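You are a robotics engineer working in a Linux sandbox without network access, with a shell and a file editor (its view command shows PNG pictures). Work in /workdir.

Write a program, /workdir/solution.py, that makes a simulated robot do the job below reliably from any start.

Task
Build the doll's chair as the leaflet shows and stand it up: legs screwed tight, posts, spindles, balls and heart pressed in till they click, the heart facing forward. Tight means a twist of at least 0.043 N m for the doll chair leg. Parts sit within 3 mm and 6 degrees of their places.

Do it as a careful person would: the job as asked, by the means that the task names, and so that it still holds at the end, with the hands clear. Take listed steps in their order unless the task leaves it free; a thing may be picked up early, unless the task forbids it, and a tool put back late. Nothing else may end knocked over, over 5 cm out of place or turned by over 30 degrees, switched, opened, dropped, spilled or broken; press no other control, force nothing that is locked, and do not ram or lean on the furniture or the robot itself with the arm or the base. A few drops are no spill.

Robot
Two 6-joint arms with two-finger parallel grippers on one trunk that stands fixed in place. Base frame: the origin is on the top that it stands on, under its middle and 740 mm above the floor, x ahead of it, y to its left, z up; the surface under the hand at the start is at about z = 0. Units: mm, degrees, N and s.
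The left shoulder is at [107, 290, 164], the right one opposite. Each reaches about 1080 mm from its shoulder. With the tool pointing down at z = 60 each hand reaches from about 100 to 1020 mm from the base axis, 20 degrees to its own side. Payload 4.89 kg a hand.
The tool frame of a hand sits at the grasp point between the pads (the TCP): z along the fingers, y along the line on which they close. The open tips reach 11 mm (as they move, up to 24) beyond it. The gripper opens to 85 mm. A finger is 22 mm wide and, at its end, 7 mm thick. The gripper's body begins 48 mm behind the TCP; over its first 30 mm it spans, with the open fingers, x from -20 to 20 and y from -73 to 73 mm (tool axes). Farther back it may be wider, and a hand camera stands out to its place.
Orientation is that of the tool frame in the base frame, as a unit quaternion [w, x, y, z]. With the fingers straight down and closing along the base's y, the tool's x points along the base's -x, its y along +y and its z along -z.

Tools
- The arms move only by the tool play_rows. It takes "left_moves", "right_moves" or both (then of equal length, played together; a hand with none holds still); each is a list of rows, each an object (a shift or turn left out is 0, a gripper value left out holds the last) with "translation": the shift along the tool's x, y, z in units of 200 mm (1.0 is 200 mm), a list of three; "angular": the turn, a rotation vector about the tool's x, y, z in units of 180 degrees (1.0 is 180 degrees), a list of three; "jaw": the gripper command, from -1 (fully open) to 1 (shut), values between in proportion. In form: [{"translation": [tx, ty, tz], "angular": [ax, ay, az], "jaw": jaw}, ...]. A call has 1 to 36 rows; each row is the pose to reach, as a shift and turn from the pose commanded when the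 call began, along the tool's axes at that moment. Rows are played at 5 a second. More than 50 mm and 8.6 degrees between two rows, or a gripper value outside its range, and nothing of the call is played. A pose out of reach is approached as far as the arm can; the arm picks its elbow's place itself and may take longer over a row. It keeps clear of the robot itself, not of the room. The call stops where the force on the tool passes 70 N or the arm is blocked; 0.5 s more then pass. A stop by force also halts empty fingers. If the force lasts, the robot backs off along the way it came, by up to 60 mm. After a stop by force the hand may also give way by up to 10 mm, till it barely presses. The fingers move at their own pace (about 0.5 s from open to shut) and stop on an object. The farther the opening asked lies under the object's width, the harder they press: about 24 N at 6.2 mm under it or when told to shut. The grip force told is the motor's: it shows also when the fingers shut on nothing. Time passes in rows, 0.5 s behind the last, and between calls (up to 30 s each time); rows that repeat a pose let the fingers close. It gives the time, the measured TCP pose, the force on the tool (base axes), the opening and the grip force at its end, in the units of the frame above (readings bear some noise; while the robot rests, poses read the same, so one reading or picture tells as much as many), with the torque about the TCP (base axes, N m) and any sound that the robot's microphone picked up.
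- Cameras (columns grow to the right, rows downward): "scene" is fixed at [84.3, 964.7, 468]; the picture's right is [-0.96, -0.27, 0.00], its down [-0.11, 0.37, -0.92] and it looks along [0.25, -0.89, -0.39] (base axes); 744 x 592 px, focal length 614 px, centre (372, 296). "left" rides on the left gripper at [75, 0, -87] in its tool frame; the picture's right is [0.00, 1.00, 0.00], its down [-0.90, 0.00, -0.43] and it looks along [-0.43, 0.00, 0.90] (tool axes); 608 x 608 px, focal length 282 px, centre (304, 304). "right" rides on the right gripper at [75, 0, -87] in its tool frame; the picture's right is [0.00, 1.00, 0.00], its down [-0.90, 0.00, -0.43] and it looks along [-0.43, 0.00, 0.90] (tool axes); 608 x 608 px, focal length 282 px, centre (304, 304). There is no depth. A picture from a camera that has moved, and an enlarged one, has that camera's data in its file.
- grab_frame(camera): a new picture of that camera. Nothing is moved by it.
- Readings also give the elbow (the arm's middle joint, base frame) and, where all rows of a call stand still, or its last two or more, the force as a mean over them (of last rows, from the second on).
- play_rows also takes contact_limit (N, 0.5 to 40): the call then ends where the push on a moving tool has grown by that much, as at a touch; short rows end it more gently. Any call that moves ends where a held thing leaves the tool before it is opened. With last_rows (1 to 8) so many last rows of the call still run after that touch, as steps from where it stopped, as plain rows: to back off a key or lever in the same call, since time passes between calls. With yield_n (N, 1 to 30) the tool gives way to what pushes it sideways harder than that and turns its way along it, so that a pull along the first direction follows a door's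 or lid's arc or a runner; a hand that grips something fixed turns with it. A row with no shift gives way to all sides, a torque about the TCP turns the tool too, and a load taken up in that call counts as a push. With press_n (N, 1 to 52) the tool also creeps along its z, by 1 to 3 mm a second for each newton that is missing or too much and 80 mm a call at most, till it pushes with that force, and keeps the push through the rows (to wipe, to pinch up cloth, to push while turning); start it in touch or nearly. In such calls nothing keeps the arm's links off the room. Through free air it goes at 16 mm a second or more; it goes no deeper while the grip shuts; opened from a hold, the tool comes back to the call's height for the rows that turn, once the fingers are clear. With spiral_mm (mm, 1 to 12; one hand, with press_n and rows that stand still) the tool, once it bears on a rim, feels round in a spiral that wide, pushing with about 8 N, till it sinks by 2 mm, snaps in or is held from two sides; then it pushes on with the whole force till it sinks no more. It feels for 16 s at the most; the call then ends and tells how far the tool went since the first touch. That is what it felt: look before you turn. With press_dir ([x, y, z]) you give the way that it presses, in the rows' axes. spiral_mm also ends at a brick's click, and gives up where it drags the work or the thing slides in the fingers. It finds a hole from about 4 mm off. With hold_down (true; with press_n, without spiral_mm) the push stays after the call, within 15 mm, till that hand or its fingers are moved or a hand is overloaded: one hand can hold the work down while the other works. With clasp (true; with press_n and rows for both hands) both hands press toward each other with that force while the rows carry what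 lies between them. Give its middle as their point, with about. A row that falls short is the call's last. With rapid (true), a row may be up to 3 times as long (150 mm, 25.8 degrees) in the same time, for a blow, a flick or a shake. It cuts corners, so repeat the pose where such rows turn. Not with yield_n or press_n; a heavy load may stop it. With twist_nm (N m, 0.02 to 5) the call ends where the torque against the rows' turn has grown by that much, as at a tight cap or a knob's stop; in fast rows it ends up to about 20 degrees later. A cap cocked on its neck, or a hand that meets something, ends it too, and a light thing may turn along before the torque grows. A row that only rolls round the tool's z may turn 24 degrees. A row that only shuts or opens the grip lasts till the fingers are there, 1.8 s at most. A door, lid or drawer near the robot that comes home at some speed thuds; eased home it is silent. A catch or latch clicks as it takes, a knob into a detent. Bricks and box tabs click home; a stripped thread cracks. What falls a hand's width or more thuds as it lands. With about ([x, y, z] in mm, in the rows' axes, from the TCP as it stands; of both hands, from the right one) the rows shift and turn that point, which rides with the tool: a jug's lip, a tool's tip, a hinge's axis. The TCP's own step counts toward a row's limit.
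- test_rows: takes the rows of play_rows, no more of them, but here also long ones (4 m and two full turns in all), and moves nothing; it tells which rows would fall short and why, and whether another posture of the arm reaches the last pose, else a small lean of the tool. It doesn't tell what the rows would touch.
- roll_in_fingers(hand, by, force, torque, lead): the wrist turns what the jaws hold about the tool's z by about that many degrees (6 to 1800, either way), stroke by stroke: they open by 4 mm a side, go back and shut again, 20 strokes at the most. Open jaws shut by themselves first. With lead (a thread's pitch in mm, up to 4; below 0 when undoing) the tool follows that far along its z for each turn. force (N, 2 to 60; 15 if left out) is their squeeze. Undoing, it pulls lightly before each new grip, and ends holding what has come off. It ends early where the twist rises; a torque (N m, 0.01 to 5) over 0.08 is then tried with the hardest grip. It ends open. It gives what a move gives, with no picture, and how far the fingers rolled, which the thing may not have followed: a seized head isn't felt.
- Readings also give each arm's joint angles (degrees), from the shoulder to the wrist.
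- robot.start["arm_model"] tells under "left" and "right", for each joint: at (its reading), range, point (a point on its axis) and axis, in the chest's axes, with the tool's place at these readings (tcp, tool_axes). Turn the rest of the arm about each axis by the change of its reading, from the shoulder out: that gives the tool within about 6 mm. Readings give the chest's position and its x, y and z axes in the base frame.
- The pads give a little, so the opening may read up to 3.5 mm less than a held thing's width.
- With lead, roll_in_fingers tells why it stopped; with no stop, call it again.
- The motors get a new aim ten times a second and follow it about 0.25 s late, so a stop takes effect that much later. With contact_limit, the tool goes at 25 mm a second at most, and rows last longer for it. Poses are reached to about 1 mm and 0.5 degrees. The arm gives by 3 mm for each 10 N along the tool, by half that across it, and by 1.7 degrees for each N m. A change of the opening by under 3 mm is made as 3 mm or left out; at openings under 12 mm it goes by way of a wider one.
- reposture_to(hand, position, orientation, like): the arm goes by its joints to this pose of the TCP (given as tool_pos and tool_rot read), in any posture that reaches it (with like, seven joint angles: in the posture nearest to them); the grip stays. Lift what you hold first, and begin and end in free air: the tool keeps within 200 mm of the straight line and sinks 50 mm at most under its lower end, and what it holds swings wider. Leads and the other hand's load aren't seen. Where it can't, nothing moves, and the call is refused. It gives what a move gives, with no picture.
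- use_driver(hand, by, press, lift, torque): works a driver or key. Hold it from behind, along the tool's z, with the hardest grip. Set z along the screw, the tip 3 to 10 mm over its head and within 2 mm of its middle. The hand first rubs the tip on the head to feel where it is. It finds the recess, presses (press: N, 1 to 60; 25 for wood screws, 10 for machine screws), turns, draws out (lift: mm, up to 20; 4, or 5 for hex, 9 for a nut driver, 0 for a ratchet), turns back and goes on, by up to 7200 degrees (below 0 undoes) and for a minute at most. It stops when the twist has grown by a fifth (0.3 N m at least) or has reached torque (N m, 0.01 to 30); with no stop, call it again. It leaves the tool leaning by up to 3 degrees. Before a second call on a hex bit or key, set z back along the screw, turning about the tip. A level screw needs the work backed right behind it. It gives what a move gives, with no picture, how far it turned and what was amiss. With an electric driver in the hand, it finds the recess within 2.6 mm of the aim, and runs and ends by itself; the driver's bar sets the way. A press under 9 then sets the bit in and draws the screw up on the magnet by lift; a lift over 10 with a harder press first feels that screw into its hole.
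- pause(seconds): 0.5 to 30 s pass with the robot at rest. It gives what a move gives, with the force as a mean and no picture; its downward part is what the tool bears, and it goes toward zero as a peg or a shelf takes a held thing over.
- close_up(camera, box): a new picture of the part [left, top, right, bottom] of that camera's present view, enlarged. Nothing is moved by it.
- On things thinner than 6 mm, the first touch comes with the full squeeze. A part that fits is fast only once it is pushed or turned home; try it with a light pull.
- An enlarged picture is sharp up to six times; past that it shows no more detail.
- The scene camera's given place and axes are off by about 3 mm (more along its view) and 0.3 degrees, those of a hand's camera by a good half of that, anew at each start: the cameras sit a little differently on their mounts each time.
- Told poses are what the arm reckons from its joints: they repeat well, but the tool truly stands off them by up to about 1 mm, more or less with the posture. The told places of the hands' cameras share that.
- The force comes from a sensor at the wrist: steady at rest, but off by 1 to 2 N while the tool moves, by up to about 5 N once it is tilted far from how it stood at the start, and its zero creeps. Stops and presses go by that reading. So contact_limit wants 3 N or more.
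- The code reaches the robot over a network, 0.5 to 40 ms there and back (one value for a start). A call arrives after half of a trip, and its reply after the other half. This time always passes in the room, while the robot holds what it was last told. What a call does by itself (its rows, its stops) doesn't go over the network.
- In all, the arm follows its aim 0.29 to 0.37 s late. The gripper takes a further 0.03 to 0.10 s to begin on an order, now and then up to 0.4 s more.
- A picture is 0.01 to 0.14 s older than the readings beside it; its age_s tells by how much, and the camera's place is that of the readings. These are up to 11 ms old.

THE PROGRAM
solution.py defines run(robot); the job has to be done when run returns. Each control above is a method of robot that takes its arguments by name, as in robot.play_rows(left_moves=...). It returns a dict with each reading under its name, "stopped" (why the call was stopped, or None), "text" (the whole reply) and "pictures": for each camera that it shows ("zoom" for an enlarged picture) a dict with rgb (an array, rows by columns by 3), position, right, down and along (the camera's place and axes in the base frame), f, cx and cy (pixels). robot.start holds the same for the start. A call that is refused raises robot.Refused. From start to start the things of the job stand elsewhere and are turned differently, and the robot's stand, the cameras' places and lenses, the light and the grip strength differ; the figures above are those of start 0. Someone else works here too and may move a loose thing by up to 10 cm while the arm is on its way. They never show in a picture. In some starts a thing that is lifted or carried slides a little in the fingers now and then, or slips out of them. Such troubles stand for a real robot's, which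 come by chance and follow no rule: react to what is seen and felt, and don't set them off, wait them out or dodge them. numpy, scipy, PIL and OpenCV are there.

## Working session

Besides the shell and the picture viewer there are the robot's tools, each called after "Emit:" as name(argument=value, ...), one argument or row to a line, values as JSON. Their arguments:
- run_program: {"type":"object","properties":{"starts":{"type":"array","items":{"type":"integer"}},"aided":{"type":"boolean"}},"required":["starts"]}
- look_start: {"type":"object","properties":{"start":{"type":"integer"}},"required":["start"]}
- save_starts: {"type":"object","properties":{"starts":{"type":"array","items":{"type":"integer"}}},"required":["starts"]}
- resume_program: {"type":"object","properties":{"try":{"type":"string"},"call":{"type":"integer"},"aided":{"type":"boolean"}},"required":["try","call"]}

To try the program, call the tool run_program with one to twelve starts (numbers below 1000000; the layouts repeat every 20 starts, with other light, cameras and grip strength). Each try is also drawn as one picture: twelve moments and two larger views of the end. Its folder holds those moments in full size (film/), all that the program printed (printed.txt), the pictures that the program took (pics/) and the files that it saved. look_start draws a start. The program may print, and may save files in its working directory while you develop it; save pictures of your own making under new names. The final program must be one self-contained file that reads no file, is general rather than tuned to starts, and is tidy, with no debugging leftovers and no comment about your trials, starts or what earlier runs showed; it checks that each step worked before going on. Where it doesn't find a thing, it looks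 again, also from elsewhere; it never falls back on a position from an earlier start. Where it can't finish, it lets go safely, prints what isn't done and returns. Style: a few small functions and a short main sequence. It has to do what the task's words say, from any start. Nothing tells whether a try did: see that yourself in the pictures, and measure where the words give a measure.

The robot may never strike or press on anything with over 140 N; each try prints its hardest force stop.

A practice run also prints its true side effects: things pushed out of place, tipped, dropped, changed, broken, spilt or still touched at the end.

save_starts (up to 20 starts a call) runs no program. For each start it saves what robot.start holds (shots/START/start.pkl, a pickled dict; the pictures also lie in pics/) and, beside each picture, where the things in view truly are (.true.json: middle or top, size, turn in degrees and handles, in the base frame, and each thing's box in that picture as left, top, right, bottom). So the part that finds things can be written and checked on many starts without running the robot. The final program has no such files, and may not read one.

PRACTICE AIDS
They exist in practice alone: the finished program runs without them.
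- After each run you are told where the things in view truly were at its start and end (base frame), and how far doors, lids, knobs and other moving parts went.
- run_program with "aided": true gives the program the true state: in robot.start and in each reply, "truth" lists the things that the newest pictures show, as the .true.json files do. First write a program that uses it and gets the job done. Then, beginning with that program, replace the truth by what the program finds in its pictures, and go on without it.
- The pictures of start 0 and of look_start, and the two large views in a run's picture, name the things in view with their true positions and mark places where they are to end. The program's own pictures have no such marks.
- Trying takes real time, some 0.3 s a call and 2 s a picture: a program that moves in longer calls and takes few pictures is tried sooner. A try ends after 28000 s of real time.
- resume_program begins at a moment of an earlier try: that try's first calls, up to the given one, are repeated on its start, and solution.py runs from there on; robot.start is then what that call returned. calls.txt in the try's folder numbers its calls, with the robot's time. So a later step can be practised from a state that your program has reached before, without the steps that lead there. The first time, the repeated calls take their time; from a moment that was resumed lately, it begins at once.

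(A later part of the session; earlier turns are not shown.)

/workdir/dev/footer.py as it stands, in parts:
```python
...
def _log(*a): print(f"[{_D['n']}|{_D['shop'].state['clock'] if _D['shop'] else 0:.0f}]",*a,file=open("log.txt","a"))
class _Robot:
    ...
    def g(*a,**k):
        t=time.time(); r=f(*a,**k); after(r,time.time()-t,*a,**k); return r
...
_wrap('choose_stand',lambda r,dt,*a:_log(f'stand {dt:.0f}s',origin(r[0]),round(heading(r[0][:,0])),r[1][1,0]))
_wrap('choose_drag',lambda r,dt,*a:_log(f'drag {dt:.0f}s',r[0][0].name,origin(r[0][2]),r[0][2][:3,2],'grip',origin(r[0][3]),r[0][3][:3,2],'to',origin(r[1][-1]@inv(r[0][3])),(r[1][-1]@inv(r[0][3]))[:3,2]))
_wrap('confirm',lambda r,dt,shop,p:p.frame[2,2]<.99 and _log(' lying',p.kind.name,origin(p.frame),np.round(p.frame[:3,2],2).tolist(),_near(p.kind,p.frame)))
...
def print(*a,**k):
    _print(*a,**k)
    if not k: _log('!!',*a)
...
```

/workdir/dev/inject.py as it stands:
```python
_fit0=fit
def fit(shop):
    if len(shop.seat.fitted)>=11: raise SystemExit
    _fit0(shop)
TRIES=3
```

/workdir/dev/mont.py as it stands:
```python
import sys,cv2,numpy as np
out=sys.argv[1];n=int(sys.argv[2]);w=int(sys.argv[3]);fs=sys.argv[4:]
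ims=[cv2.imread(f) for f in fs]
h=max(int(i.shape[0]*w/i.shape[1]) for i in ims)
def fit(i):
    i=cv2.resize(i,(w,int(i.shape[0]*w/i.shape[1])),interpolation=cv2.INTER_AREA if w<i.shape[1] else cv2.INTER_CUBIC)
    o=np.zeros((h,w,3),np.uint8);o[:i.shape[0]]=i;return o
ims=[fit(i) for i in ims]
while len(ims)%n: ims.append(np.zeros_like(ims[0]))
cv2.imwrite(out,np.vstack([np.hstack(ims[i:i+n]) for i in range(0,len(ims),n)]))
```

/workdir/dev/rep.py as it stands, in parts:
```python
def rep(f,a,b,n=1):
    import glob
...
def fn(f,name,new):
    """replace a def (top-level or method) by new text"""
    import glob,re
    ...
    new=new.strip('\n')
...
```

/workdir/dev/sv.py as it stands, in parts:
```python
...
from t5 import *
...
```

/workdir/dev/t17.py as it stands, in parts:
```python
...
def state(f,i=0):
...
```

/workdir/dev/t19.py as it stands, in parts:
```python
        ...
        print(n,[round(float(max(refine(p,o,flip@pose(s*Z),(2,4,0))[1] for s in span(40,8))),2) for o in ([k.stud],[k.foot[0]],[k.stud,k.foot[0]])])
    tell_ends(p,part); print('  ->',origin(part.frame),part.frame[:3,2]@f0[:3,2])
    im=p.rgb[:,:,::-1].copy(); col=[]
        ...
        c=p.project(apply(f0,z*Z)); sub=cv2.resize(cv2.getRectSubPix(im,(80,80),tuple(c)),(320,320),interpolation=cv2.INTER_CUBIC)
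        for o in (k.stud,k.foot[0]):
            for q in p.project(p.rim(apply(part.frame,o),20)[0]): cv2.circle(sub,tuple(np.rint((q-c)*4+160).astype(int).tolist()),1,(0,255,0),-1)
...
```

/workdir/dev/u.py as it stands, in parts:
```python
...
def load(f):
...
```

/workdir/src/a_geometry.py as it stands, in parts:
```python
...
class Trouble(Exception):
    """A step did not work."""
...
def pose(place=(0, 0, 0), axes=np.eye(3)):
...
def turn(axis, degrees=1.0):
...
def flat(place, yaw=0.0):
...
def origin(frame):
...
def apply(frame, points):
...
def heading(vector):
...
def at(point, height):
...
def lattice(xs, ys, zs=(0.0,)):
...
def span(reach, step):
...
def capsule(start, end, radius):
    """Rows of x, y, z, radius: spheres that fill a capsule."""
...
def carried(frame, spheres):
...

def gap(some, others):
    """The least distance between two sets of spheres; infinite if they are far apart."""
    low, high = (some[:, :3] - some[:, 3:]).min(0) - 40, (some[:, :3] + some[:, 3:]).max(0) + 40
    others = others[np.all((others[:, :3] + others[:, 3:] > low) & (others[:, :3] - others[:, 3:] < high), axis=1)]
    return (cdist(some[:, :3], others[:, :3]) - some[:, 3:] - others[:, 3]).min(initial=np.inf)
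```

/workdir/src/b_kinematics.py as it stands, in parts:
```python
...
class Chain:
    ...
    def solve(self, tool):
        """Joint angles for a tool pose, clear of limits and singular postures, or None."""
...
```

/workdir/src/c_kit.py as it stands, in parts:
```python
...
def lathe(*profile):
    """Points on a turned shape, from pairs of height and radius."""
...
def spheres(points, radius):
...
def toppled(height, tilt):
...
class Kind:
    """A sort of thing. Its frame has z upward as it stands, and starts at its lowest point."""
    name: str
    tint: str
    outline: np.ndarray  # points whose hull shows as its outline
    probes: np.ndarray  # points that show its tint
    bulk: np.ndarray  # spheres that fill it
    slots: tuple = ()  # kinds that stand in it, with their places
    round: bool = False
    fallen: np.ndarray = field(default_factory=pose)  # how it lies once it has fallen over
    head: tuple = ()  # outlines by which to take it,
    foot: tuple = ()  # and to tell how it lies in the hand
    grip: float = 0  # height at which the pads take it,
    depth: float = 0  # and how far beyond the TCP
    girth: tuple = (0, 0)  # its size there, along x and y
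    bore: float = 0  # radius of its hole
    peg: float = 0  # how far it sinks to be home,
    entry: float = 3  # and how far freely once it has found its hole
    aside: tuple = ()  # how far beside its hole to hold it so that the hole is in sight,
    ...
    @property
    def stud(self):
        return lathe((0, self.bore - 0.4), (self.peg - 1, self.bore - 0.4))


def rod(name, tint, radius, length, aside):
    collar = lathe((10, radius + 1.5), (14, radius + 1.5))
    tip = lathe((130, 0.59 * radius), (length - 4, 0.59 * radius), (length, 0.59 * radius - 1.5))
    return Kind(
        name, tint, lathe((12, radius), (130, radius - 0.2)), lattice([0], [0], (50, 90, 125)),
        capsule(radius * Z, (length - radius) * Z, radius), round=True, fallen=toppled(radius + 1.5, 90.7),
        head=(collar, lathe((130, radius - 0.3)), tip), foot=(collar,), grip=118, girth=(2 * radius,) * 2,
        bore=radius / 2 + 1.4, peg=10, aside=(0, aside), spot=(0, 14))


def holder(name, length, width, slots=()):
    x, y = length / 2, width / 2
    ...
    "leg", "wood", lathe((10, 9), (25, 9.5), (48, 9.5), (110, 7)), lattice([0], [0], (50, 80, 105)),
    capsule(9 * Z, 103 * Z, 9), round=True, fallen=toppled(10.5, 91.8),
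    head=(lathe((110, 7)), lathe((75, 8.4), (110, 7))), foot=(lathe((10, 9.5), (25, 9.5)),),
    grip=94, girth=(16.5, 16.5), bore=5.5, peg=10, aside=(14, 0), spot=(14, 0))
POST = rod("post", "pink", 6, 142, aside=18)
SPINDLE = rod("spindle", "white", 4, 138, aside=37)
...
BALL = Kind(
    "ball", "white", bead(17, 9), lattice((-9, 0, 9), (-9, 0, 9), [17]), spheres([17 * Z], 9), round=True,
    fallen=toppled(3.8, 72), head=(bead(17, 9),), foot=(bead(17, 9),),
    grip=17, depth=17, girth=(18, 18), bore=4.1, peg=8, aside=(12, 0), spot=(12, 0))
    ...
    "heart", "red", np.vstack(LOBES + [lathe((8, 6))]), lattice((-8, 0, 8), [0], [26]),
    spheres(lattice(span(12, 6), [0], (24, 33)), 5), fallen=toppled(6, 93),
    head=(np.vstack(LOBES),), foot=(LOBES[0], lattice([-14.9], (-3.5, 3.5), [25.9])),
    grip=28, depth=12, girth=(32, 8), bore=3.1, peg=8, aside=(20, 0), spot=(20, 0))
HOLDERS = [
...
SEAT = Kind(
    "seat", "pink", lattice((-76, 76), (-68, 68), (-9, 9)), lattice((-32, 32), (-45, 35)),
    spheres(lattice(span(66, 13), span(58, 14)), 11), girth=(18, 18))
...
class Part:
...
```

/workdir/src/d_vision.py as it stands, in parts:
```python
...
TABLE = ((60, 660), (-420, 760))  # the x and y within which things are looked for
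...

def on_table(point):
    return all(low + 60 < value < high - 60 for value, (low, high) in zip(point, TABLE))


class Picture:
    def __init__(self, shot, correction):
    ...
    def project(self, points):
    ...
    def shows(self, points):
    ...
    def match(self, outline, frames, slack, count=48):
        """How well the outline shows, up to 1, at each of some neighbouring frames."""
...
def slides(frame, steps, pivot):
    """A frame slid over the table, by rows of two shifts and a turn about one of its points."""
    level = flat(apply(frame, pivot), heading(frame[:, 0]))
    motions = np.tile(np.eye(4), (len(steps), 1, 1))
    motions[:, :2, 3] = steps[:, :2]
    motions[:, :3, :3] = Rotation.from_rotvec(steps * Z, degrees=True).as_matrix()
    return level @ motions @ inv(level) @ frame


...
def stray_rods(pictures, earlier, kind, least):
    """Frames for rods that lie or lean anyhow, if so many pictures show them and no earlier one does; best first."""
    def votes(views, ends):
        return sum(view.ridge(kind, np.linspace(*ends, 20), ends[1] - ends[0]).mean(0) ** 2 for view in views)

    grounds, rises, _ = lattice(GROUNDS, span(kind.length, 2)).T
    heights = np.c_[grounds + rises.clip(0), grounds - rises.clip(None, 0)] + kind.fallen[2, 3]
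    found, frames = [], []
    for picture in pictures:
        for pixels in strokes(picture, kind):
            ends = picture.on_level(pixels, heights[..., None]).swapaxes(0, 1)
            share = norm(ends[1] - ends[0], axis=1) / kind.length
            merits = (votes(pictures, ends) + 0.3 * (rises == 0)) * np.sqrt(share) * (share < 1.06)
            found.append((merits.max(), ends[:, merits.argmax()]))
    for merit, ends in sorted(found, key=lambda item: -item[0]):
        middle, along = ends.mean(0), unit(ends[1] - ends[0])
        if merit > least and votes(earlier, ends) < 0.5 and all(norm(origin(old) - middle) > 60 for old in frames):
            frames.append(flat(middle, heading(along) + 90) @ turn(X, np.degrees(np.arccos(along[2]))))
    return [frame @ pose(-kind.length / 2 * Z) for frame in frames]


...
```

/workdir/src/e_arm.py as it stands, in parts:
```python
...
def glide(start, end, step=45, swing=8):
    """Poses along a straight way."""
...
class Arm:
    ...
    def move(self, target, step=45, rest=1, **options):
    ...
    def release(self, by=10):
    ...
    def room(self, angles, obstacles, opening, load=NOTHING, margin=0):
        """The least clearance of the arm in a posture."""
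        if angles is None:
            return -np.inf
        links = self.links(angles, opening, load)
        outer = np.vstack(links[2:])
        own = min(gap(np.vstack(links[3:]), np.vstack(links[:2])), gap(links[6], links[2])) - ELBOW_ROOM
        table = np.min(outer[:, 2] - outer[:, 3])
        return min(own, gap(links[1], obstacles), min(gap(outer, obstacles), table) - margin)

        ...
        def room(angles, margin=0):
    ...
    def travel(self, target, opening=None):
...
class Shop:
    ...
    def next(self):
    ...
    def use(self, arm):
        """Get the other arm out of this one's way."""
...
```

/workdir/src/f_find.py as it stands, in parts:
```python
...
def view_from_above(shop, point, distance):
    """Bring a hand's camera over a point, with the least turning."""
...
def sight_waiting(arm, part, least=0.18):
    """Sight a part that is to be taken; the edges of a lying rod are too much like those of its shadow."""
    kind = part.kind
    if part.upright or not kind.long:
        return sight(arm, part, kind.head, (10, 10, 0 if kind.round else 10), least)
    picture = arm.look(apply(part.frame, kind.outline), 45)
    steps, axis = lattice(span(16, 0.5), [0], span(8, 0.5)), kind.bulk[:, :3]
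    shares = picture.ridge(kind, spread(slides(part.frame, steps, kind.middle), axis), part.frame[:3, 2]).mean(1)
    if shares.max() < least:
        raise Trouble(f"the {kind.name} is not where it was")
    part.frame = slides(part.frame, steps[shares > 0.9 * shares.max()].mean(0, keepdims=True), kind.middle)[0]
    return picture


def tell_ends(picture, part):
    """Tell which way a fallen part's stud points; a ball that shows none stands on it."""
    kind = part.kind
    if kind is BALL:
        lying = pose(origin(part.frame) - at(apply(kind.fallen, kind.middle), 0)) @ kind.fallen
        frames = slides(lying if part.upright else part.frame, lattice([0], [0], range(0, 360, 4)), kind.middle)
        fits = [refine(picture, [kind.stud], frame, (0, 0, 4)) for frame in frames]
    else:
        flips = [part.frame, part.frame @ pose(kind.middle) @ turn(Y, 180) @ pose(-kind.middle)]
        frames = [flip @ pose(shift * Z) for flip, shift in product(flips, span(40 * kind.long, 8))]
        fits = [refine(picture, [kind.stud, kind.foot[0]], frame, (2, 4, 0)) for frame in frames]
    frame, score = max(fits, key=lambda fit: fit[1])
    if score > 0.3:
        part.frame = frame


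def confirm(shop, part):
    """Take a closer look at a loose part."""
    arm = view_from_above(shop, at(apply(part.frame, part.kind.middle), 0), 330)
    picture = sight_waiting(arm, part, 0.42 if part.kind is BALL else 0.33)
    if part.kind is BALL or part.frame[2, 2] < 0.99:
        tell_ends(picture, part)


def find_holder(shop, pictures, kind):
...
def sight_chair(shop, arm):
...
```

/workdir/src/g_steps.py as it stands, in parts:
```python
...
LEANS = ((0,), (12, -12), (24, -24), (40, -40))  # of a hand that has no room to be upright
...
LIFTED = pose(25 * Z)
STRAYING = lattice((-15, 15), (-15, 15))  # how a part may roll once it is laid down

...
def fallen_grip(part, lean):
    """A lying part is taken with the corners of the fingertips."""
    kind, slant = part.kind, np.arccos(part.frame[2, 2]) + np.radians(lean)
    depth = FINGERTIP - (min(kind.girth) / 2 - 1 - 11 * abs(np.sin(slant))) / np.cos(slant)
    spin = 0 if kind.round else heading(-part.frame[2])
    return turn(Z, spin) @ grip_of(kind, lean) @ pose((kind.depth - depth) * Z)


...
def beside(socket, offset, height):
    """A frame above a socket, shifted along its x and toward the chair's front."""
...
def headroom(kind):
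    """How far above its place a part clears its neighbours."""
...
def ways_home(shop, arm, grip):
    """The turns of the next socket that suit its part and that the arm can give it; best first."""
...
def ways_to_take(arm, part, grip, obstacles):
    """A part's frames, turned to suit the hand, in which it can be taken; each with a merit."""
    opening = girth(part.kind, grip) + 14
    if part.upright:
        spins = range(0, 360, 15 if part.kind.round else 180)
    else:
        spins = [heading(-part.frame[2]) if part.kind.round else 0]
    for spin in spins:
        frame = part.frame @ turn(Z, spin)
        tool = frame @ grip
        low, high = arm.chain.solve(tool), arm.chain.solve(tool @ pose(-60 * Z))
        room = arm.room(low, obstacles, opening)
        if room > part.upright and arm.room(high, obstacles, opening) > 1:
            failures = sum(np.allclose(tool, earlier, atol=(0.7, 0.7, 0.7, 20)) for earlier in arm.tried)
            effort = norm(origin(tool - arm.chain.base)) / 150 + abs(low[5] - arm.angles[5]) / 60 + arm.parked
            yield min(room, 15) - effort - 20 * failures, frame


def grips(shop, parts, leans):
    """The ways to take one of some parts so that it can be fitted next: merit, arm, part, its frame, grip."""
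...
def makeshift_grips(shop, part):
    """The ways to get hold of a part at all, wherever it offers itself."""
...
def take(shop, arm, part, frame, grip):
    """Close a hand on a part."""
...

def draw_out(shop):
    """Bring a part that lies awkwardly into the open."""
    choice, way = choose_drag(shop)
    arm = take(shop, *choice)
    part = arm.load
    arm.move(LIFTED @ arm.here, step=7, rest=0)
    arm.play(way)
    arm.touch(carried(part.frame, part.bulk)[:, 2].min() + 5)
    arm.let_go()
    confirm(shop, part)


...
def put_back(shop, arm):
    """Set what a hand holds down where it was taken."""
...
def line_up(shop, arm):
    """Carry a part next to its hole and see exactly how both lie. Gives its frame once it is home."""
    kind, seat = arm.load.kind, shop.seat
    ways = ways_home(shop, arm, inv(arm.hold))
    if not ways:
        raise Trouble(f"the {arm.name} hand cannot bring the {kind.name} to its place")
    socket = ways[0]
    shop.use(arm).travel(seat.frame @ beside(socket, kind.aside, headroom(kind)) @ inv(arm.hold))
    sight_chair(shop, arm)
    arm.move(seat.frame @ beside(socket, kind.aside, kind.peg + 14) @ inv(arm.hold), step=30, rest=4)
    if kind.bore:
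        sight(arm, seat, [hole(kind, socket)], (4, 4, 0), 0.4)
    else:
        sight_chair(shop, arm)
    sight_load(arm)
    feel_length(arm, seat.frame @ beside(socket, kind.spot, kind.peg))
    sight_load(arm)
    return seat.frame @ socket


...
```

View /workdir/dev/m.jpg

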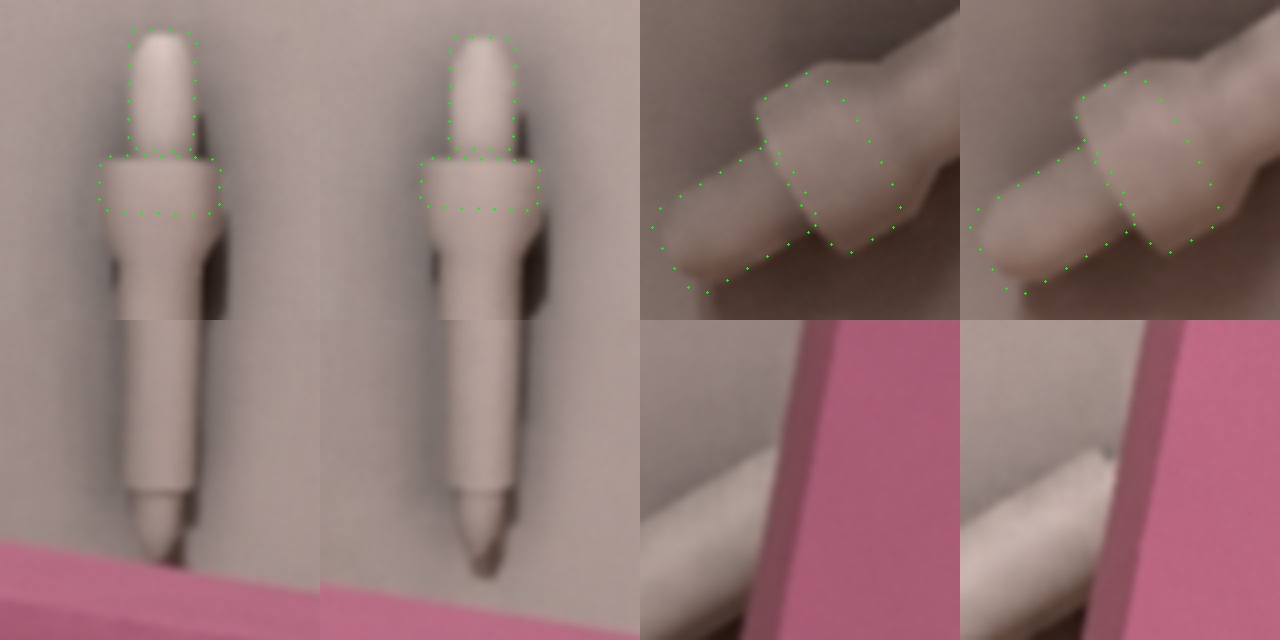

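```bash
cd /workdir/dev; cat > t16.py <<'E'
from sv import *
ims=[]
for f in sorted(glob.glob('/workdir/runs/026_start30/z0*.pkl')):
    d=pickle.load(open(f,'rb')); T=[t for t in d['truth'] or [] if t['name'].endswith('leg') and 60<t['tilt']<120]
    if T:
        c=np.array(T[0]['centre']); ims.append((d['f']/norm(c-d['position']),f[:-4],c,T[0]))
out=[]
for s,f,c,t in sorted(ims,key=lambda i:-i[0])[:12:4]:
    p=P(f); print(f,s,t); out.append(cv2.resize(cv2.getRectSubPix(p.rgb[:,:,::-1].copy(),(int(140*s),)*2,tuple(p.project(c))),(400,400),interpolation=cv2.INTER_CUBIC))
cv2.imwrite('m.jpg',np.hstack(out))
E
python3 t16.py | cut -c1-250
```

```text
/workdir/runs/026_start30/z0085 0.995557101605045 {'name': 'doll chair leg', 'centre': [334.0, -149.0, 14.0], 'size': [19.0, 19.0, 110.0], 'yaw': -176.0, 'tilt': 82, 'foot_top_z': [-5.0, 33.0]}
/workdir/runs/026_start30/z0089 0.9835848939651869 {'name': 'doll chair leg', 'centre': [334.0, -149.0, 14.0], 'size': [19.0, 19.0, 110.0], 'yaw': -176.0, 'tilt': 82, 'foot_top_z': [-5.0, 33.0]}
/workdir/runs/026_start30/z0098 0.9654867974172335 {'name': 'doll chair leg', 'centre': [334.0, -149.0, 14.0], 'size': [19.0, 19.0, 110.0], 'yaw': -176.0, 'tilt': 82, 'foot_top_z': [-5.0, 33.0]}
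```

View /workdir/dev/m.jpg

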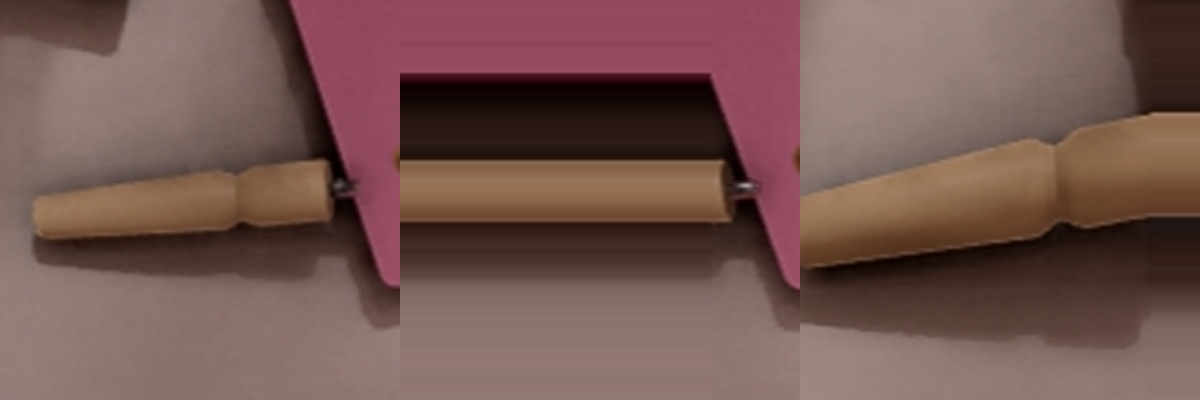

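```bash
cd /workdir/dev; cat > e.py <<'E'
from rep import *
rep('c','''    def stud(self):
        return lathe((0, self.bore - 0.4), (self.peg - 1, self.bore - 0.4))
''','''    def sides(self):
        """The straight pieces of its profile, on both sides of its axis."""
        pieces = zip(self.profile, self.profile[1:])
        return [np.array([(side * r, 0, h) for h, r in piece]) for piece, side in product(pieces, (-1, 1))]
''')
rep('c','''    head: tuple = ()  #''','''    profile: tuple = ()  # heights and radii that tell its ends apart then
    head: tuple = ()  #''')
fn('c','rod','''
def rod(name, tint, radius, length, aside):
    stud, collar = radius / 2 + 0.7, ((10, radius + 1.5), (14, radius + 1.5))
    tip = lathe((130, 0.59 * radius), (length - 4, 0.59 * radius), (length, 0.59 * radius - 1.5))
    return Kind(
        name, tint, lathe((12, radius), (130, radius - 0.2)), lattice([0], [0], (50, 90, 125)),
        capsule(radius * Z, (length - radius) * Z, radius), round=True,
        fallen=toppled(radius + 1.5, 90.7), profile=((2, stud), (10, stud), *collar, (18, radius)),
        head=(lathe(*collar), lathe((130, radius - 0.3)), tip), foot=(lathe(*collar),),
        grip=118, girth=(2 * radius,) * 2, bore=stud + 0.7, peg=10, aside=(0, aside), spot=(0, 14))
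''')
rep('c',"fallen=toppled(10.5, 91.8),\n","fallen=toppled(10.5, 91.8),\n    profile=((1, 3), (10, 3), (10, 9.3), (35, 9.5), (40, 7.7), (45, 9.5), (110, 7), (110, 0)),\n")
rep('c',"fallen=toppled(3.8, 72), head","fallen=toppled(3.8, 72), profile=((0, 0), (0, 3.5), (8, 3.5)), head")
rep('c',"fallen=toppled(6, 93),\n","fallen=toppled(6, 93),\n    profile=((0, 2.5), (8, 2.5), (13, 2.5), (24.3, 13.7), (30, 16), (35.7, 13.7), (38, 8)),\n")
fn('f','tell_ends','''
def tell_ends(picture, part):
    """Tell which way a fallen part's stud points; a ball that shows none stands on it."""
    kind, fits = part.kind, []
    if kind.long:
        starts = part.frame, part.frame @ pose(kind.middle) @ turn(Y, 180) @ pose(-kind.middle)
        steps = lattice(span(2, 0.25), span(40, 0.25))
    else:
        lying = pose(origin(part.frame) - at(apply(kind.fallen, kind.middle), 0)) @ kind.fallen
        starts = slides(lying if part.upright else part.frame, lattice([0], [0], range(0, 360, 4)), kind.middle)
        steps = lattice(*[span(0.5 if kind is BALL else 10, 0.5)] * 2)
    for start in starts:
        frames = slides(start, steps, kind.middle)
        scores = np.mean([picture.match(side, frames, 0.5, 12) for side in kind.sides], 0)
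        fits.append((scores.max(), frames[scores.argmax()]))
    score, frame = max(fits, key=lambda fit: fit[0])
    if score > 0.4 or part.frame[2, 2] < 0.99:
        part.frame = frame
    return fits
''')
fn('f','confirm','''
def confirm(shop, part):
    """Take a closer look at a loose part."""
    arm = view_from_above(shop, at(apply(part.frame, part.kind.middle), 0), 330)
    if part.kind is BALL or part.frame[2, 2] < 0.99:
        tell_ends(sight_waiting(arm, part, 0.1), part)
    sight_waiting(arm, part, 0.42 if part.kind is BALL else 0.33)
''')
fn('g','choose_drag','''
def way_out(shop, arm, part, frame, grip):
    """The hand's shortest level way with a part, to where it can be lifted; or None."""
    obstacles, load = shop.obstacles(arm, part, planned=True), carried(inv(grip), part.bulk)
    start = LIFTED @ frame @ grip
    for shift in sorted(lattice(span(180, 20), span(180, 20)), key=norm):
        way = glide(start, pose(shift) @ start, 15)
        if (all(arm.room(arm.chain.solve(tool), obstacles, 20, load - [0, 0, 0, 6]) > 0 for tool in way)
                and all(arm.room(arm.chain.solve(pose(rise * Z) @ way[-1]), obstacles, 20, load, rise / 12) > 0
                        for rise in range(0, 280, 40))):
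            return way
    return None


def open_place(shop, arm, part, frame, grip):
    """The nearest frame in which a hand can lay a part down so that it can be taken properly; or None."""
    kind, things, trial = part.kind, shop.things(part), copy(shop)
    trial.parts = [other for other in shop.parts if other is not part]
    middle, obstacles = apply(frame, kind.middle), trial.obstacles(arm, planned=True)
    grounded = pose(-at(middle, lowest(carried(frame, part.bulk)))) @ frame
    places = sorted(lattice(range(180, 500, 40), range(-200, 440, 40)), key=lambda place: norm(place - middle))
    for place, yaw in product(places, sorted(span(180, 30), key=abs)):
        goal = flat(place, yaw) @ grounded
        lying = flat(at(origin(goal), 0), heading(goal[:, 2]) + 90) @ kind.fallen
        if (gap(carried(lying, part.bulk), things) > 35
                and arm.room(arm.chain.solve(LIFTED @ goal @ grip), obstacles, 30) > 20
                and all(any(grips(trial, [Part(kind, pose(roll) @ lying)], LEANS[0])) for roll in ROLLS)):
            return goal
    return None


def choose_drag(shop):
    """A makeshift grip on a part that lies awkwardly, its way out, and a better place for it."""
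    options = [option for part in shop.parts if part.kind is shop.next for option in makeshift_grips(shop, part)]
    for _, *choice in sorted(options, key=lambda option: -option[0])[:12]:
        if (way := way_out(shop, *choice)) and (place := open_place(shop, *choice)) is not None:
            return choice, way, place
    raise Trouble(f"no hand can get at a {shop.next.name}")
''')
fn('g','draw_out','''
def draw_out(shop):
    """Bring a part that lies awkwardly into the open."""
    choice, way, place = choose_drag(shop)
    arm = take(shop, *choice)
    part, arm.source = arm.load, place
    arm.move(LIFTED @ arm.here, step=7, rest=0)
    arm.move(way[-1], step=15)
    put_back(shop, arm)
    confirm(shop, part)
''')
rep('g','STRAYING =','ROLLS =')
rep('d','''def on_table(point):
    return all(low + 60 < value < high - 60 for value, (low, high) in zip(point, TABLE))


''','')
rep('a','''def gap(''','''def lowest(spheres):
    return np.min(spheres[:, 2] - spheres[:, 3])


def gap(''')
rep('e','''        table = np.min(outer[:, 2] - outer[:, 3])
''','')
rep('e',"min(gap(outer, obstacles), table)","min(gap(outer, obstacles), lowest(outer))")
rep('/workdir/dev/footer.py',"(r[1][-1]@inv(r[0][3]))[:3,2]))","'then',origin(r[2]),r[2][:3,2]))\n_wrap('tell_ends',lambda r,dt,p,part:r and _log(' ends',part.kind.name,np.round(sorted(f[0] for f in r)[::-max(1,len(r)//3)],2).tolist()))")
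E
python3 e.py; sed -i '/for flip in/,+1d; s/tell_ends(p,part); print(/print([round(float(f[0]),2) for f in tell_ends(p,part)],/; s/for o in (k.stud,k.foot\[0\])/for o in k.sides/' t19.py; python3 t19.py
cat > t18.py <<'E'
from t17 import *
shop=state('030_start52/state0116.pkl')
part=[p for p in shop.parts if p.kind is SPINDLE][0]
for f in (part.frame,flat((48,148,0),-31+90)@SPINDLE.fallen,flat((167,77,0),149+90)@SPINDLE.fallen,flat((60,100,0),50+90)@SPINDLE.fallen):
    part.frame=f; t=time.time()
    try:
        (arm,_,f,g),way,place=choose_drag(shop)
        print(round(time.time()-t),arm.name,origin(g),g[:3,2],origin(way[-1]@inv(g)),origin(place),place[:3,2])
    except Trouble as e: print(round(time.time()-t),e,[(round(o[0]),o[1].name,origin(o[4]),way_out(shop,*o[1:]) is not None) for o in makeshift_grips(shop,part)])
E
python3 t18.py
```

```text
[0.5, 0.37]   -> [ 48.58 148.06   6.34] 1.0000000000000002
[0.49, 0.38]   -> [ 48.51 147.96   6.34] 1.0000000000000004
[0.54, 0.34]   -> [ 208.66 -143.      6.34] 0.9999999999999998
[0.57, 0.33]   -> [ 208.59 -143.25    6.34] 0.9999999999999998
1 right [-20.   0.  60.] [ 1.  0. -0.] [ 193.87 -163.04   30.5 ] [ 158.72 -155.85    4.  ] [0.86 0.5  0.  ]
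0 left [-20.     0.    59.76] [1.   0.   0.01] [  8.  148.   30.5] [119.15 -83.44   5.64] [ 0.86 -0.51 -0.01]
1 left [-20.     0.    80.76] [1.   0.   0.01] [127.   77.   30.5] [ 109.02 -118.76    5.64] [ 1.   -0.02 -0.01]
0 left [-20.     0.    59.76] [1.   0.   0.01] [ 60.  100.   30.5] [294.37 145.61   5.64] [ 0.64  0.77 -0.01]
```

```bash
cd /workdir/dev; ./mk runs/030_start52/state0116.pkl
```

```text
1665 solution.py
```

Emit:
resume_program(
  try="030_start52",
  call=527,
  aided=true,
)

```text
start 52: the program ran to its end; ended at 1282 s after 123 calls; force stops 0; side effects: none; picture: runs/032_start52/film.png
truly, at the start (base frame, mm): doll chair seat middle [380.0, 186.0, 9.0], turned 89.0 degrees; chair top rail middle [486.0, 145.0, 14.0], turned 86.0 degrees; doll chair leg middle [300.0, 422.0, 65.0], turned -91.0 degrees; doll chair leg middle [299.0, 362.0, 65.0], turned -91.0 degrees; doll chair leg middle [360.0, 421.0, 65.0], turned -91.0 degrees; doll chair leg middle [359.0, 361.0, 65.0], turned -91.0 degrees; chair back post middle [358.0, -5.0, 81.0], turned 123.0 degrees; chair back post middle [407.0, -80.0, 81.0], turned 123.0 degrees; chair spindle middle [382.0, -42.0, 79.0], turned 123.0 degrees; chair spindle middle [304.0, -13.0, 79.0], turned 123.0 degrees; chair spindle middle [328.0, -51.0, 79.0], turned 123.0 degrees; chair spindle middle [352.0, -88.0, 79.0], turned 123.0 degrees; chair spindle middle [377.0, -126.0, 79.0], turned 123.0 degrees; chair ball finial middle [219.0, 261.0, 13.0], turned 128.0 degrees; chair ball finial middle [376.0, 303.0, 13.0], turned 147.0 degrees; wooden heart middle [267.0, 207.0, 19.0], turned 23.0 degrees
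truly, at the end (base frame, mm): doll chair seat middle [218.0, 67.0, 109.0], turned 51.0 degrees; chair top rail middle [486.0, 145.0, 14.0], turned 86.0 degrees; doll chair leg middle [229.0, 128.0, 55.0], turned -86.0 degrees; doll chair leg middle [160.0, 43.0, 55.0], turned -86.0 degrees; doll chair leg middle [220.0, -6.0, 55.0], turned -101.0 degrees; chair back post middle [215.0, 150.0, 179.0], turned 51.0 degrees; chair back post middle [135.0, 53.0, 179.0], turned -130.0 degrees; chair spindle middle [149.0, 69.0, 177.0], turned 156.0 degrees; chair spindle middle [162.0, 85.0, 177.0], turned 50.0 degrees; chair spindle middle [188.0, 118.0, 177.0], turned 156.0 degrees; chair spindle middle [175.0, 102.0, 177.0], turned -144.0 degrees; chair spindle middle [180.0, -121.0, 5.0], turned -119.0 degrees; chair ball finial middle [219.0, 261.0, 13.0], turned 128.0 degrees; chair ball finial middle [376.0, 303.0, 13.0], turned 147.0 degrees; wooden heart middle [267.0, 207.0, 19.0], turned 23.0 degrees
Trouble: the spindle is not where it was.
Trouble: no hand can take a spindle.
Trouble: the seat is not where it was.
Stopped: 3 tries in a row failed. Not done: spindle, top rail, ball, ball, heart.
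```

```bash
cd /workdir/dev; ./lg 032_start52 0 300 170 | grep -vE "confirm . [tbh]"
```

```text
[2|993] DONE 10 real 2s
[2|993] drag 0s right [213.9 -143. 5.5] [-0. 1.] grip [-20. 0. 60.] [1. 0.] to [193.9 -163. 30.5] then [158.7 -155.9 4.] [0.9 0.5]
[4|998] !! Trouble: the spindle is not where it was.
[37|1069] ends spindle [0.51, 0.38]
[38|1069] lying spindle [48.3 147.7 5.5] [0.86, -0.52, -0.0] err=[-0.6 -0.8 0.5] dyaw=0.0 tilt=91
[42|1090] ends ball [0.14, 0.02, -0.01]
[45|1094] ends ball [0.09, 0.0, -0.02]
[48|1097] survey 107s 275 seat [217 67]; leg [330 389]; spin [360 -55]; knob [454 371]; spin [48 148]; top [486 144]; ball [219 260]; ball [376 302]; hear [268 206]
[48|1097] drag 1s left [48.3 147.7 5.5] [0.9 -0.5] grip [-20. 0. 60.] [1. 0.] to [8.3 147.7 30.5] then [119.2 -83.4 4.] [0.9 -0.5]
[62|1128] ends spindle [0.81, 0.77]
[63|1128] lying spindle [229.2 -147.8 3.7] [-0.86, 0.51, 0.01] err=[-9.2 5.3 -1.] dyaw=0.0 tilt=91
[63|1128] !! Trouble: no hand can take a spindle.
[97|1202] ends spindle [0.65, 0.38]
[98|1202] lying spindle [119. -83.1 5.5] [0.86, -0.51, 0.0] err=[-0.4 0.1 0.5] dyaw=0.0 tilt=91
[102|1229] ends ball [0.17, 0.03, -0.02]
[105|1232] ends ball [0.09, 0.01, -0.02]
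[108|1236] survey 146s 286 seat [217 68]; leg [330 389]; spin [360 -55]; knob [454 371]; spin [119 -83]; top [486 144]; ball [219 260]; ball [377 302]; hear [267 207]
[108|1236] grip 0s right spindle [119. -83.1 5.5] lean 48
[118|1261] chair r seat NONE s=0.11 d=[10.9 -5.6] r=[-4.9] at [227.9 72.6 109.] err=[9.9 5.6] dyaw=-5.0 tilt=0
[118|1261] !! Trouble: the seat is not where it was.
[118|1261] !! Stopped: 3 tries in a row failed. Not done: spindle, top rail, ball, ball, heart.
```

```bash
cd /workdir/dev; ./mv 032_start52 49 61 | cut -c1-180;  ./mv 032_start52 109 123 | cut -c1-180; python3 mont.py m.jpg 4 400 ../runs/032_start52/z0050.png ../runs/032_start52/z011[01].png  ../runs/032_start52/o0118.jpg
```

```text
[49|1102.9] l travel<take p=[98.3,115.6,86.6] q6=26.3 F=[-0.4,0.7,0.2] T=[-0.1,-0.06,0.02] w=22.4 g=0.0 
[51|1106.0] l take<draw_out {6} p=[99.6,117.0,39.7] q6=25.9 F=[-0.1,0.3,0.5] T=[-0.03,-0.02,0.02] w=22.4 g=0.1 
[52|1108.5] l touch<take {3} p=[99.5,117.0,24.2] q6=25.9 F=[0.3,0.5,1.9] T=[-0.06,-0.03,0.02] w=22.4 g=0.1 STOP
[53|1109.8] l take<draw_out p=[99.5,116.9,25.1] q6=25.9 F=[-0.4,-0.1,1.1] T=[0.02,-0.08,0.01] w=22.4 g=0.0 
[54|1110.8] l grasp<take p=[99.5,116.9,25.0] q6=25.9 F=[-0.2,-0.5,1.0] T=[0.08,-0.06,0.0] w=8.4 g=34.1 
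[55|1112.3] l draw_out<pick p=[99.3,117.0,50.5] q6=25.9 F=[0.1,-0.3,-0.7] T=[0.05,0.01,0.02] w=8.4 g=33.9 held err=[-1. -0.6 -0.4] dyaw=0.0 tilt=91
[56|1113.7] l draw_out<pick p=[59.9,116.3,50.6] q6=33.2 F=[-0.7,0.2,-0.4] T=[-0.01,-0.11,0.02] w=8.4 g=34.0 held err=[-0.4 -0.3 -0.3] dyaw=0.0 tilt=91
[57|1118.9] l travel<put_back p=[171.7,-113.7,48.5] q6=33.2 F=[0.4,0.7,0.6] T=[-0.09,0.06,0.03] w=8.4 g=33.8 held err=[ 0.3 -0.3 -0.4] dyaw=0.0 tilt=91
[58|1122.4] l touch<put_back {3} p=[171.9,-113.6,24.0] q6=33.2 F=[0.5,0.6,1.0] T=[-0.09,0.03,0.02] w=8.4 g=34.1 STOP held err=[ 0.5 -0.2 -0.9] dyaw=0.0 tilt=91
[59|1123.4] l release<let_go p=[171.9,-113.6,23.9] q6=33.2 F=[0.8,0.8,0.1] T=[-0.11,0.1,0.02] w=24.8 g=0.0 
[60|1124.7] l let_go<put_back p=[171.8,-113.7,79.1] q6=33.2 F=[-0.2,0.4,0.8] T=[-0.05,-0.03,0.04] w=24.8 g=0.2 
[61|1128.1] l travel<view_from_above p=[226.3,-143.5,329.6] q6=30.6 F=[-0.6,-0.2,0.6] T=[0.03,-0.09,0.01] w=24.8 g=0.0 
[109|1240.4] l travel<fold p=[-11.4,256.0,491.5] q6=30.8 F=[0.6,0.6,0.3] T=[-0.06,0.07,0.01] w=24.8 g=0.0 
[110|1245.5] r travel<take p=[270.9,-173.4,71.1] q6=27.9 F=[-0.1,0.6,-0.5] T=[-0.02,0.05,-0.03] w=22.4 g=0.1 
[112|1248.7] r take<pick {6} p=[238.7,-153.1,40.7] q6=32.0 F=[1.1,-0.4,0.1] T=[0.08,0.11,-0.06] w=22.4 g=0.0 
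[113|1251.1] r touch<take {3} p=[239.3,-153.0,25.8] q6=31.9 F=[0.6,0.5,0.9] T=[-0.02,0.02,-0.02] w=22.4 g=0.0 STOP
[114|1252.4] r take<pick p=[239.1,-153.1,26.8] q6=32.0 F=[0.2,0.7,0.0] T=[-0.03,0.01,-0.04] w=22.4 g=0.0 
[115|1253.4] r grasp<take p=[239.1,-153.1,26.8] q6=32.0 F=[0.3,0.5,0.0] T=[-0.01,0.02,-0.05] w=7.2 g=32.8 
[116|1254.9] r pick<fit p=[238.9,-153.3,52.3] q6=32.0 F=[0.3,-0.1,-1.1] T=[0.08,0.13,-0.1] w=7.2 g=33.9 held err=[ 2.1 -0.6 -0.3] dyaw=0.0 tilt=90
[117|1261.1] r travel<line_up p=[213.7,97.0,409.0] q6=7.8 F=[-1.3,-0.4,1.5] T=[-0.03,-0.02,-0.13] w=7.2 g=34.0 held err=[0. 0.1 2.5] dyaw=0.0 tilt=1
[119|1271.1] r travel<put_back p=[241.0,-154.7,53.1] q6=31.7 F=[1.1,0.6,0.0] T=[-0.04,0.1,0.01] w=7.2 g=33.7 held err=[ 1.9 -0.6 0.4] dyaw=0.0 tilt=90
[120|1274.8] r touch<put_back {3} p=[241.0,-155.1,25.9] q6=31.6 F=[0.7,0.5,1.0] T=[0.01,0.07,-0.03] w=7.2 g=33.6 STOP held err=[ 1.9 0. -0.8] dyaw=0.0 tilt=91
[121|1275.9] r release<let_go p=[241.0,-155.1,25.9] q6=31.6 F=[0.6,0.2,-0.1] T=[0.01,0.07,-0.05] w=22.8 g=0.1 
[122|1277.1] r let_go<put_back p=[273.2,-172.8,66.8] q6=28.6 F=[-0.3,-0.1,-0.2] T=[0.03,-0.02,-0.15] w=23.2 g=0.1 
[123|1282.3] r travel<fold p=[-11.6,-257.9,490.8] q6=68.3 F=[0.0,1.0,0.4] T=[-0.14,0.0,-0.06] w=22.8 g=0.1 
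```

View /workdir/dev/m.jpg

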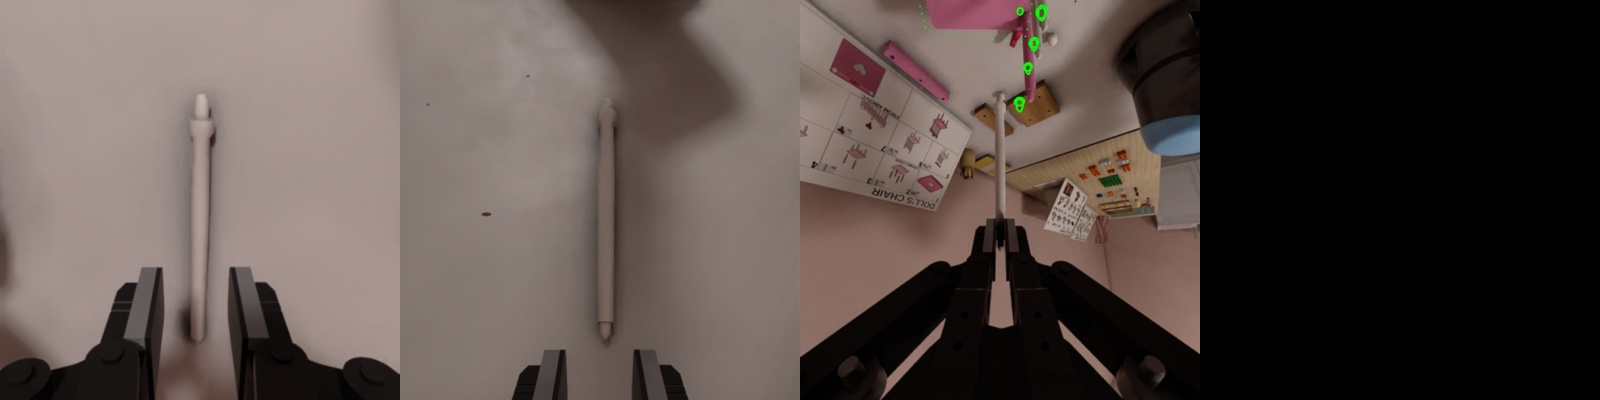

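```bash
cd /workdir/dev; cat > e.py <<'E'
from rep import *
fn('c','toppled','''
def toppled(height, tilt, axis=Y):
    return pose(height * Z) @ turn(axis, tilt)
''')
rep('c',"toppled(6, 93)","toppled(6, 93, X)")
rep('c','''        pieces = zip(self.profile, self.profile[1:])
        return [np.array([(side * r, 0, h) for h, r in piece]) for piece, side in product(pieces, (-1, 1))]''',
'''        pieces, across = zip(self.profile, self.profile[1:]), Y if self.round else X
        return [piece @ np.array([Z, side]) for piece, side in product(pieces, (across, -across))]''')
rep('d',"level = flat(apply(frame, pivot), heading(frame[:, 0]))","level = flat(apply(frame, pivot), heading(frame[:, 1]) - 90)")
rep('d',"flat(middle, heading(along) + 90) @ turn(X, np","flat(middle, heading(along)) @ turn(Y, np")
rep('f',"lattice(span(16, 0.5), [0], span(8, 0.5))","lattice([0], span(16, 0.5), span(8, 0.5))")
rep('f',"turn(Y, 180) @ pose(-kind.middle)","OVER @ pose(-kind.middle)")
rep('f',"lattice(span(2, 0.25), span(40, 0.25))","lattice(span(40, 0.25), span(2, 0.25))")
rep('g','''    spin = 0 if kind.round else heading(-part.frame[2])
    return turn(Z, spin) @''','''    return turn(Z, heading(-part.frame[2])) @''')
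rep('g','''    if part.upright:
        spins = range(0, 360, 15 if part.kind.round else 180)
    else:
        spins = [heading(-part.frame[2]) if part.kind.round else 0]
    for spin in spins:
''','''    for spin in range(0, 360, 15 if part.kind.round else 180) if part.upright else [0]:
''')
rep('g',"heading(goal[:, 2]) + 90) @ kind.fallen","heading(goal[:, 2]) - heading(kind.fallen[:, 2])) @ kind.fallen")
rep('g','''headroom(kind)) @ inv(arm.hold))
    sight_chair(shop, arm)
''','''headroom(kind)) @ inv(arm.hold))
    if arm.lens.shows(apply(inv(arm.tool) @ seat.frame, SEAT.probes)).all():
        sight_chair(shop, arm)
''')
E
python3 e.py; ./mk runs/030_start52/state0116.pkl; cat > inject.py <<'E'
# dev only: open the fingers once per listed step, to practise the recovery
TRIES=4
DROPS={12:'hover',14:'hover'}
_lu=line_up
def line_up(shop,arm):
    how=DROPS.pop(len(shop.seat.fitted),None)
    if how:
        kind=arm.load.kind
        if how=='hover': shop.use(arm).travel(shop.seat.frame@beside(ways_home(shop,arm,inv(arm.hold))[0],(kind.aside[0],30),headroom(kind))@inv(arm.hold))
        else: arm.shift(np.array(how,float))
        arm.release(); raise Trouble('dev drop')
    return _lu(shop,arm)
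E
```

```text
1661 solution.py
```

Emit:
resume_program(
  try="030_start52",
  call=527,
  aided=true,
)

```text
start 52: the program ran to its end; ended at 1428 s after 218 calls; force stops 0; side effects: none; picture: runs/033_start52/film.png
truly, at the start (base frame, mm): doll chair seat middle [380.0, 186.0, 9.0], turned 89.0 degrees; chair top rail middle [486.0, 145.0, 14.0], turned 86.0 degrees; doll chair leg middle [300.0, 422.0, 65.0], turned -91.0 degrees; doll chair leg middle [299.0, 362.0, 65.0], turned -91.0 degrees; doll chair leg middle [360.0, 421.0, 65.0], turned -91.0 degrees; doll chair leg middle [359.0, 361.0, 65.0], turned -91.0 degrees; chair back post middle [358.0, -5.0, 81.0], turned 123.0 degrees; chair back post middle [407.0, -80.0, 81.0], turned 123.0 degrees; chair spindle middle [382.0, -42.0, 79.0], turned 123.0 degrees; chair spindle middle [304.0, -13.0, 79.0], turned 123.0 degrees; chair spindle middle [328.0, -51.0, 79.0], turned 123.0 degrees; chair spindle middle [352.0, -88.0, 79.0], turned 123.0 degrees; chair spindle middle [377.0, -126.0, 79.0], turned 123.0 degrees; chair ball finial middle [219.0, 261.0, 13.0], turned 128.0 degrees; chair ball finial middle [376.0, 303.0, 13.0], turned 147.0 degrees; wooden heart middle [267.0, 207.0, 19.0], turned 23.0 degrees
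truly, at the end (base frame, mm): doll chair seat middle [217.0, 67.0, 109.0], turned 53.0 degrees; chair top rail middle [486.0, 145.0, 14.0], turned 86.0 degrees; doll chair leg middle [226.0, 129.0, 55.0], turned -84.0 degrees; doll chair leg middle [159.0, 42.0, 55.0], turned -84.0 degrees; doll chair leg middle [222.0, -5.0, 55.0], turned -99.0 degrees; chair back post middle [211.0, 151.0, 179.0], turned 53.0 degrees; chair back post middle [135.0, 50.0, 179.0], turned -128.0 degrees; chair spindle middle [147.0, 67.0, 177.0], turned 158.0 degrees; chair spindle middle [160.0, 84.0, 177.0], turned 52.0 degrees; chair spindle middle [185.0, 117.0, 177.0], turned 158.0 degrees; chair spindle middle [173.0, 101.0, 177.0], turned -142.0 degrees; chair spindle middle [198.0, 134.0, 178.0], turned 13.0 degrees; chair ball finial middle [219.0, 261.0, 13.0], turned 128.0 degrees; chair ball finial middle [376.0, 303.0, 13.0], turned 147.0 degrees; wooden heart middle [267.0, 207.0, 19.0], turned 23.0 degrees
Trouble: the spindle is not where it was.
Trouble: the spindle did not click.
Trouble: the spindle is not where it was.
Trouble: the fingers missed the spindle.
Stopped: 4 tries in a row failed. Not done: spindle, top rail, ball, ball, heart.
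```

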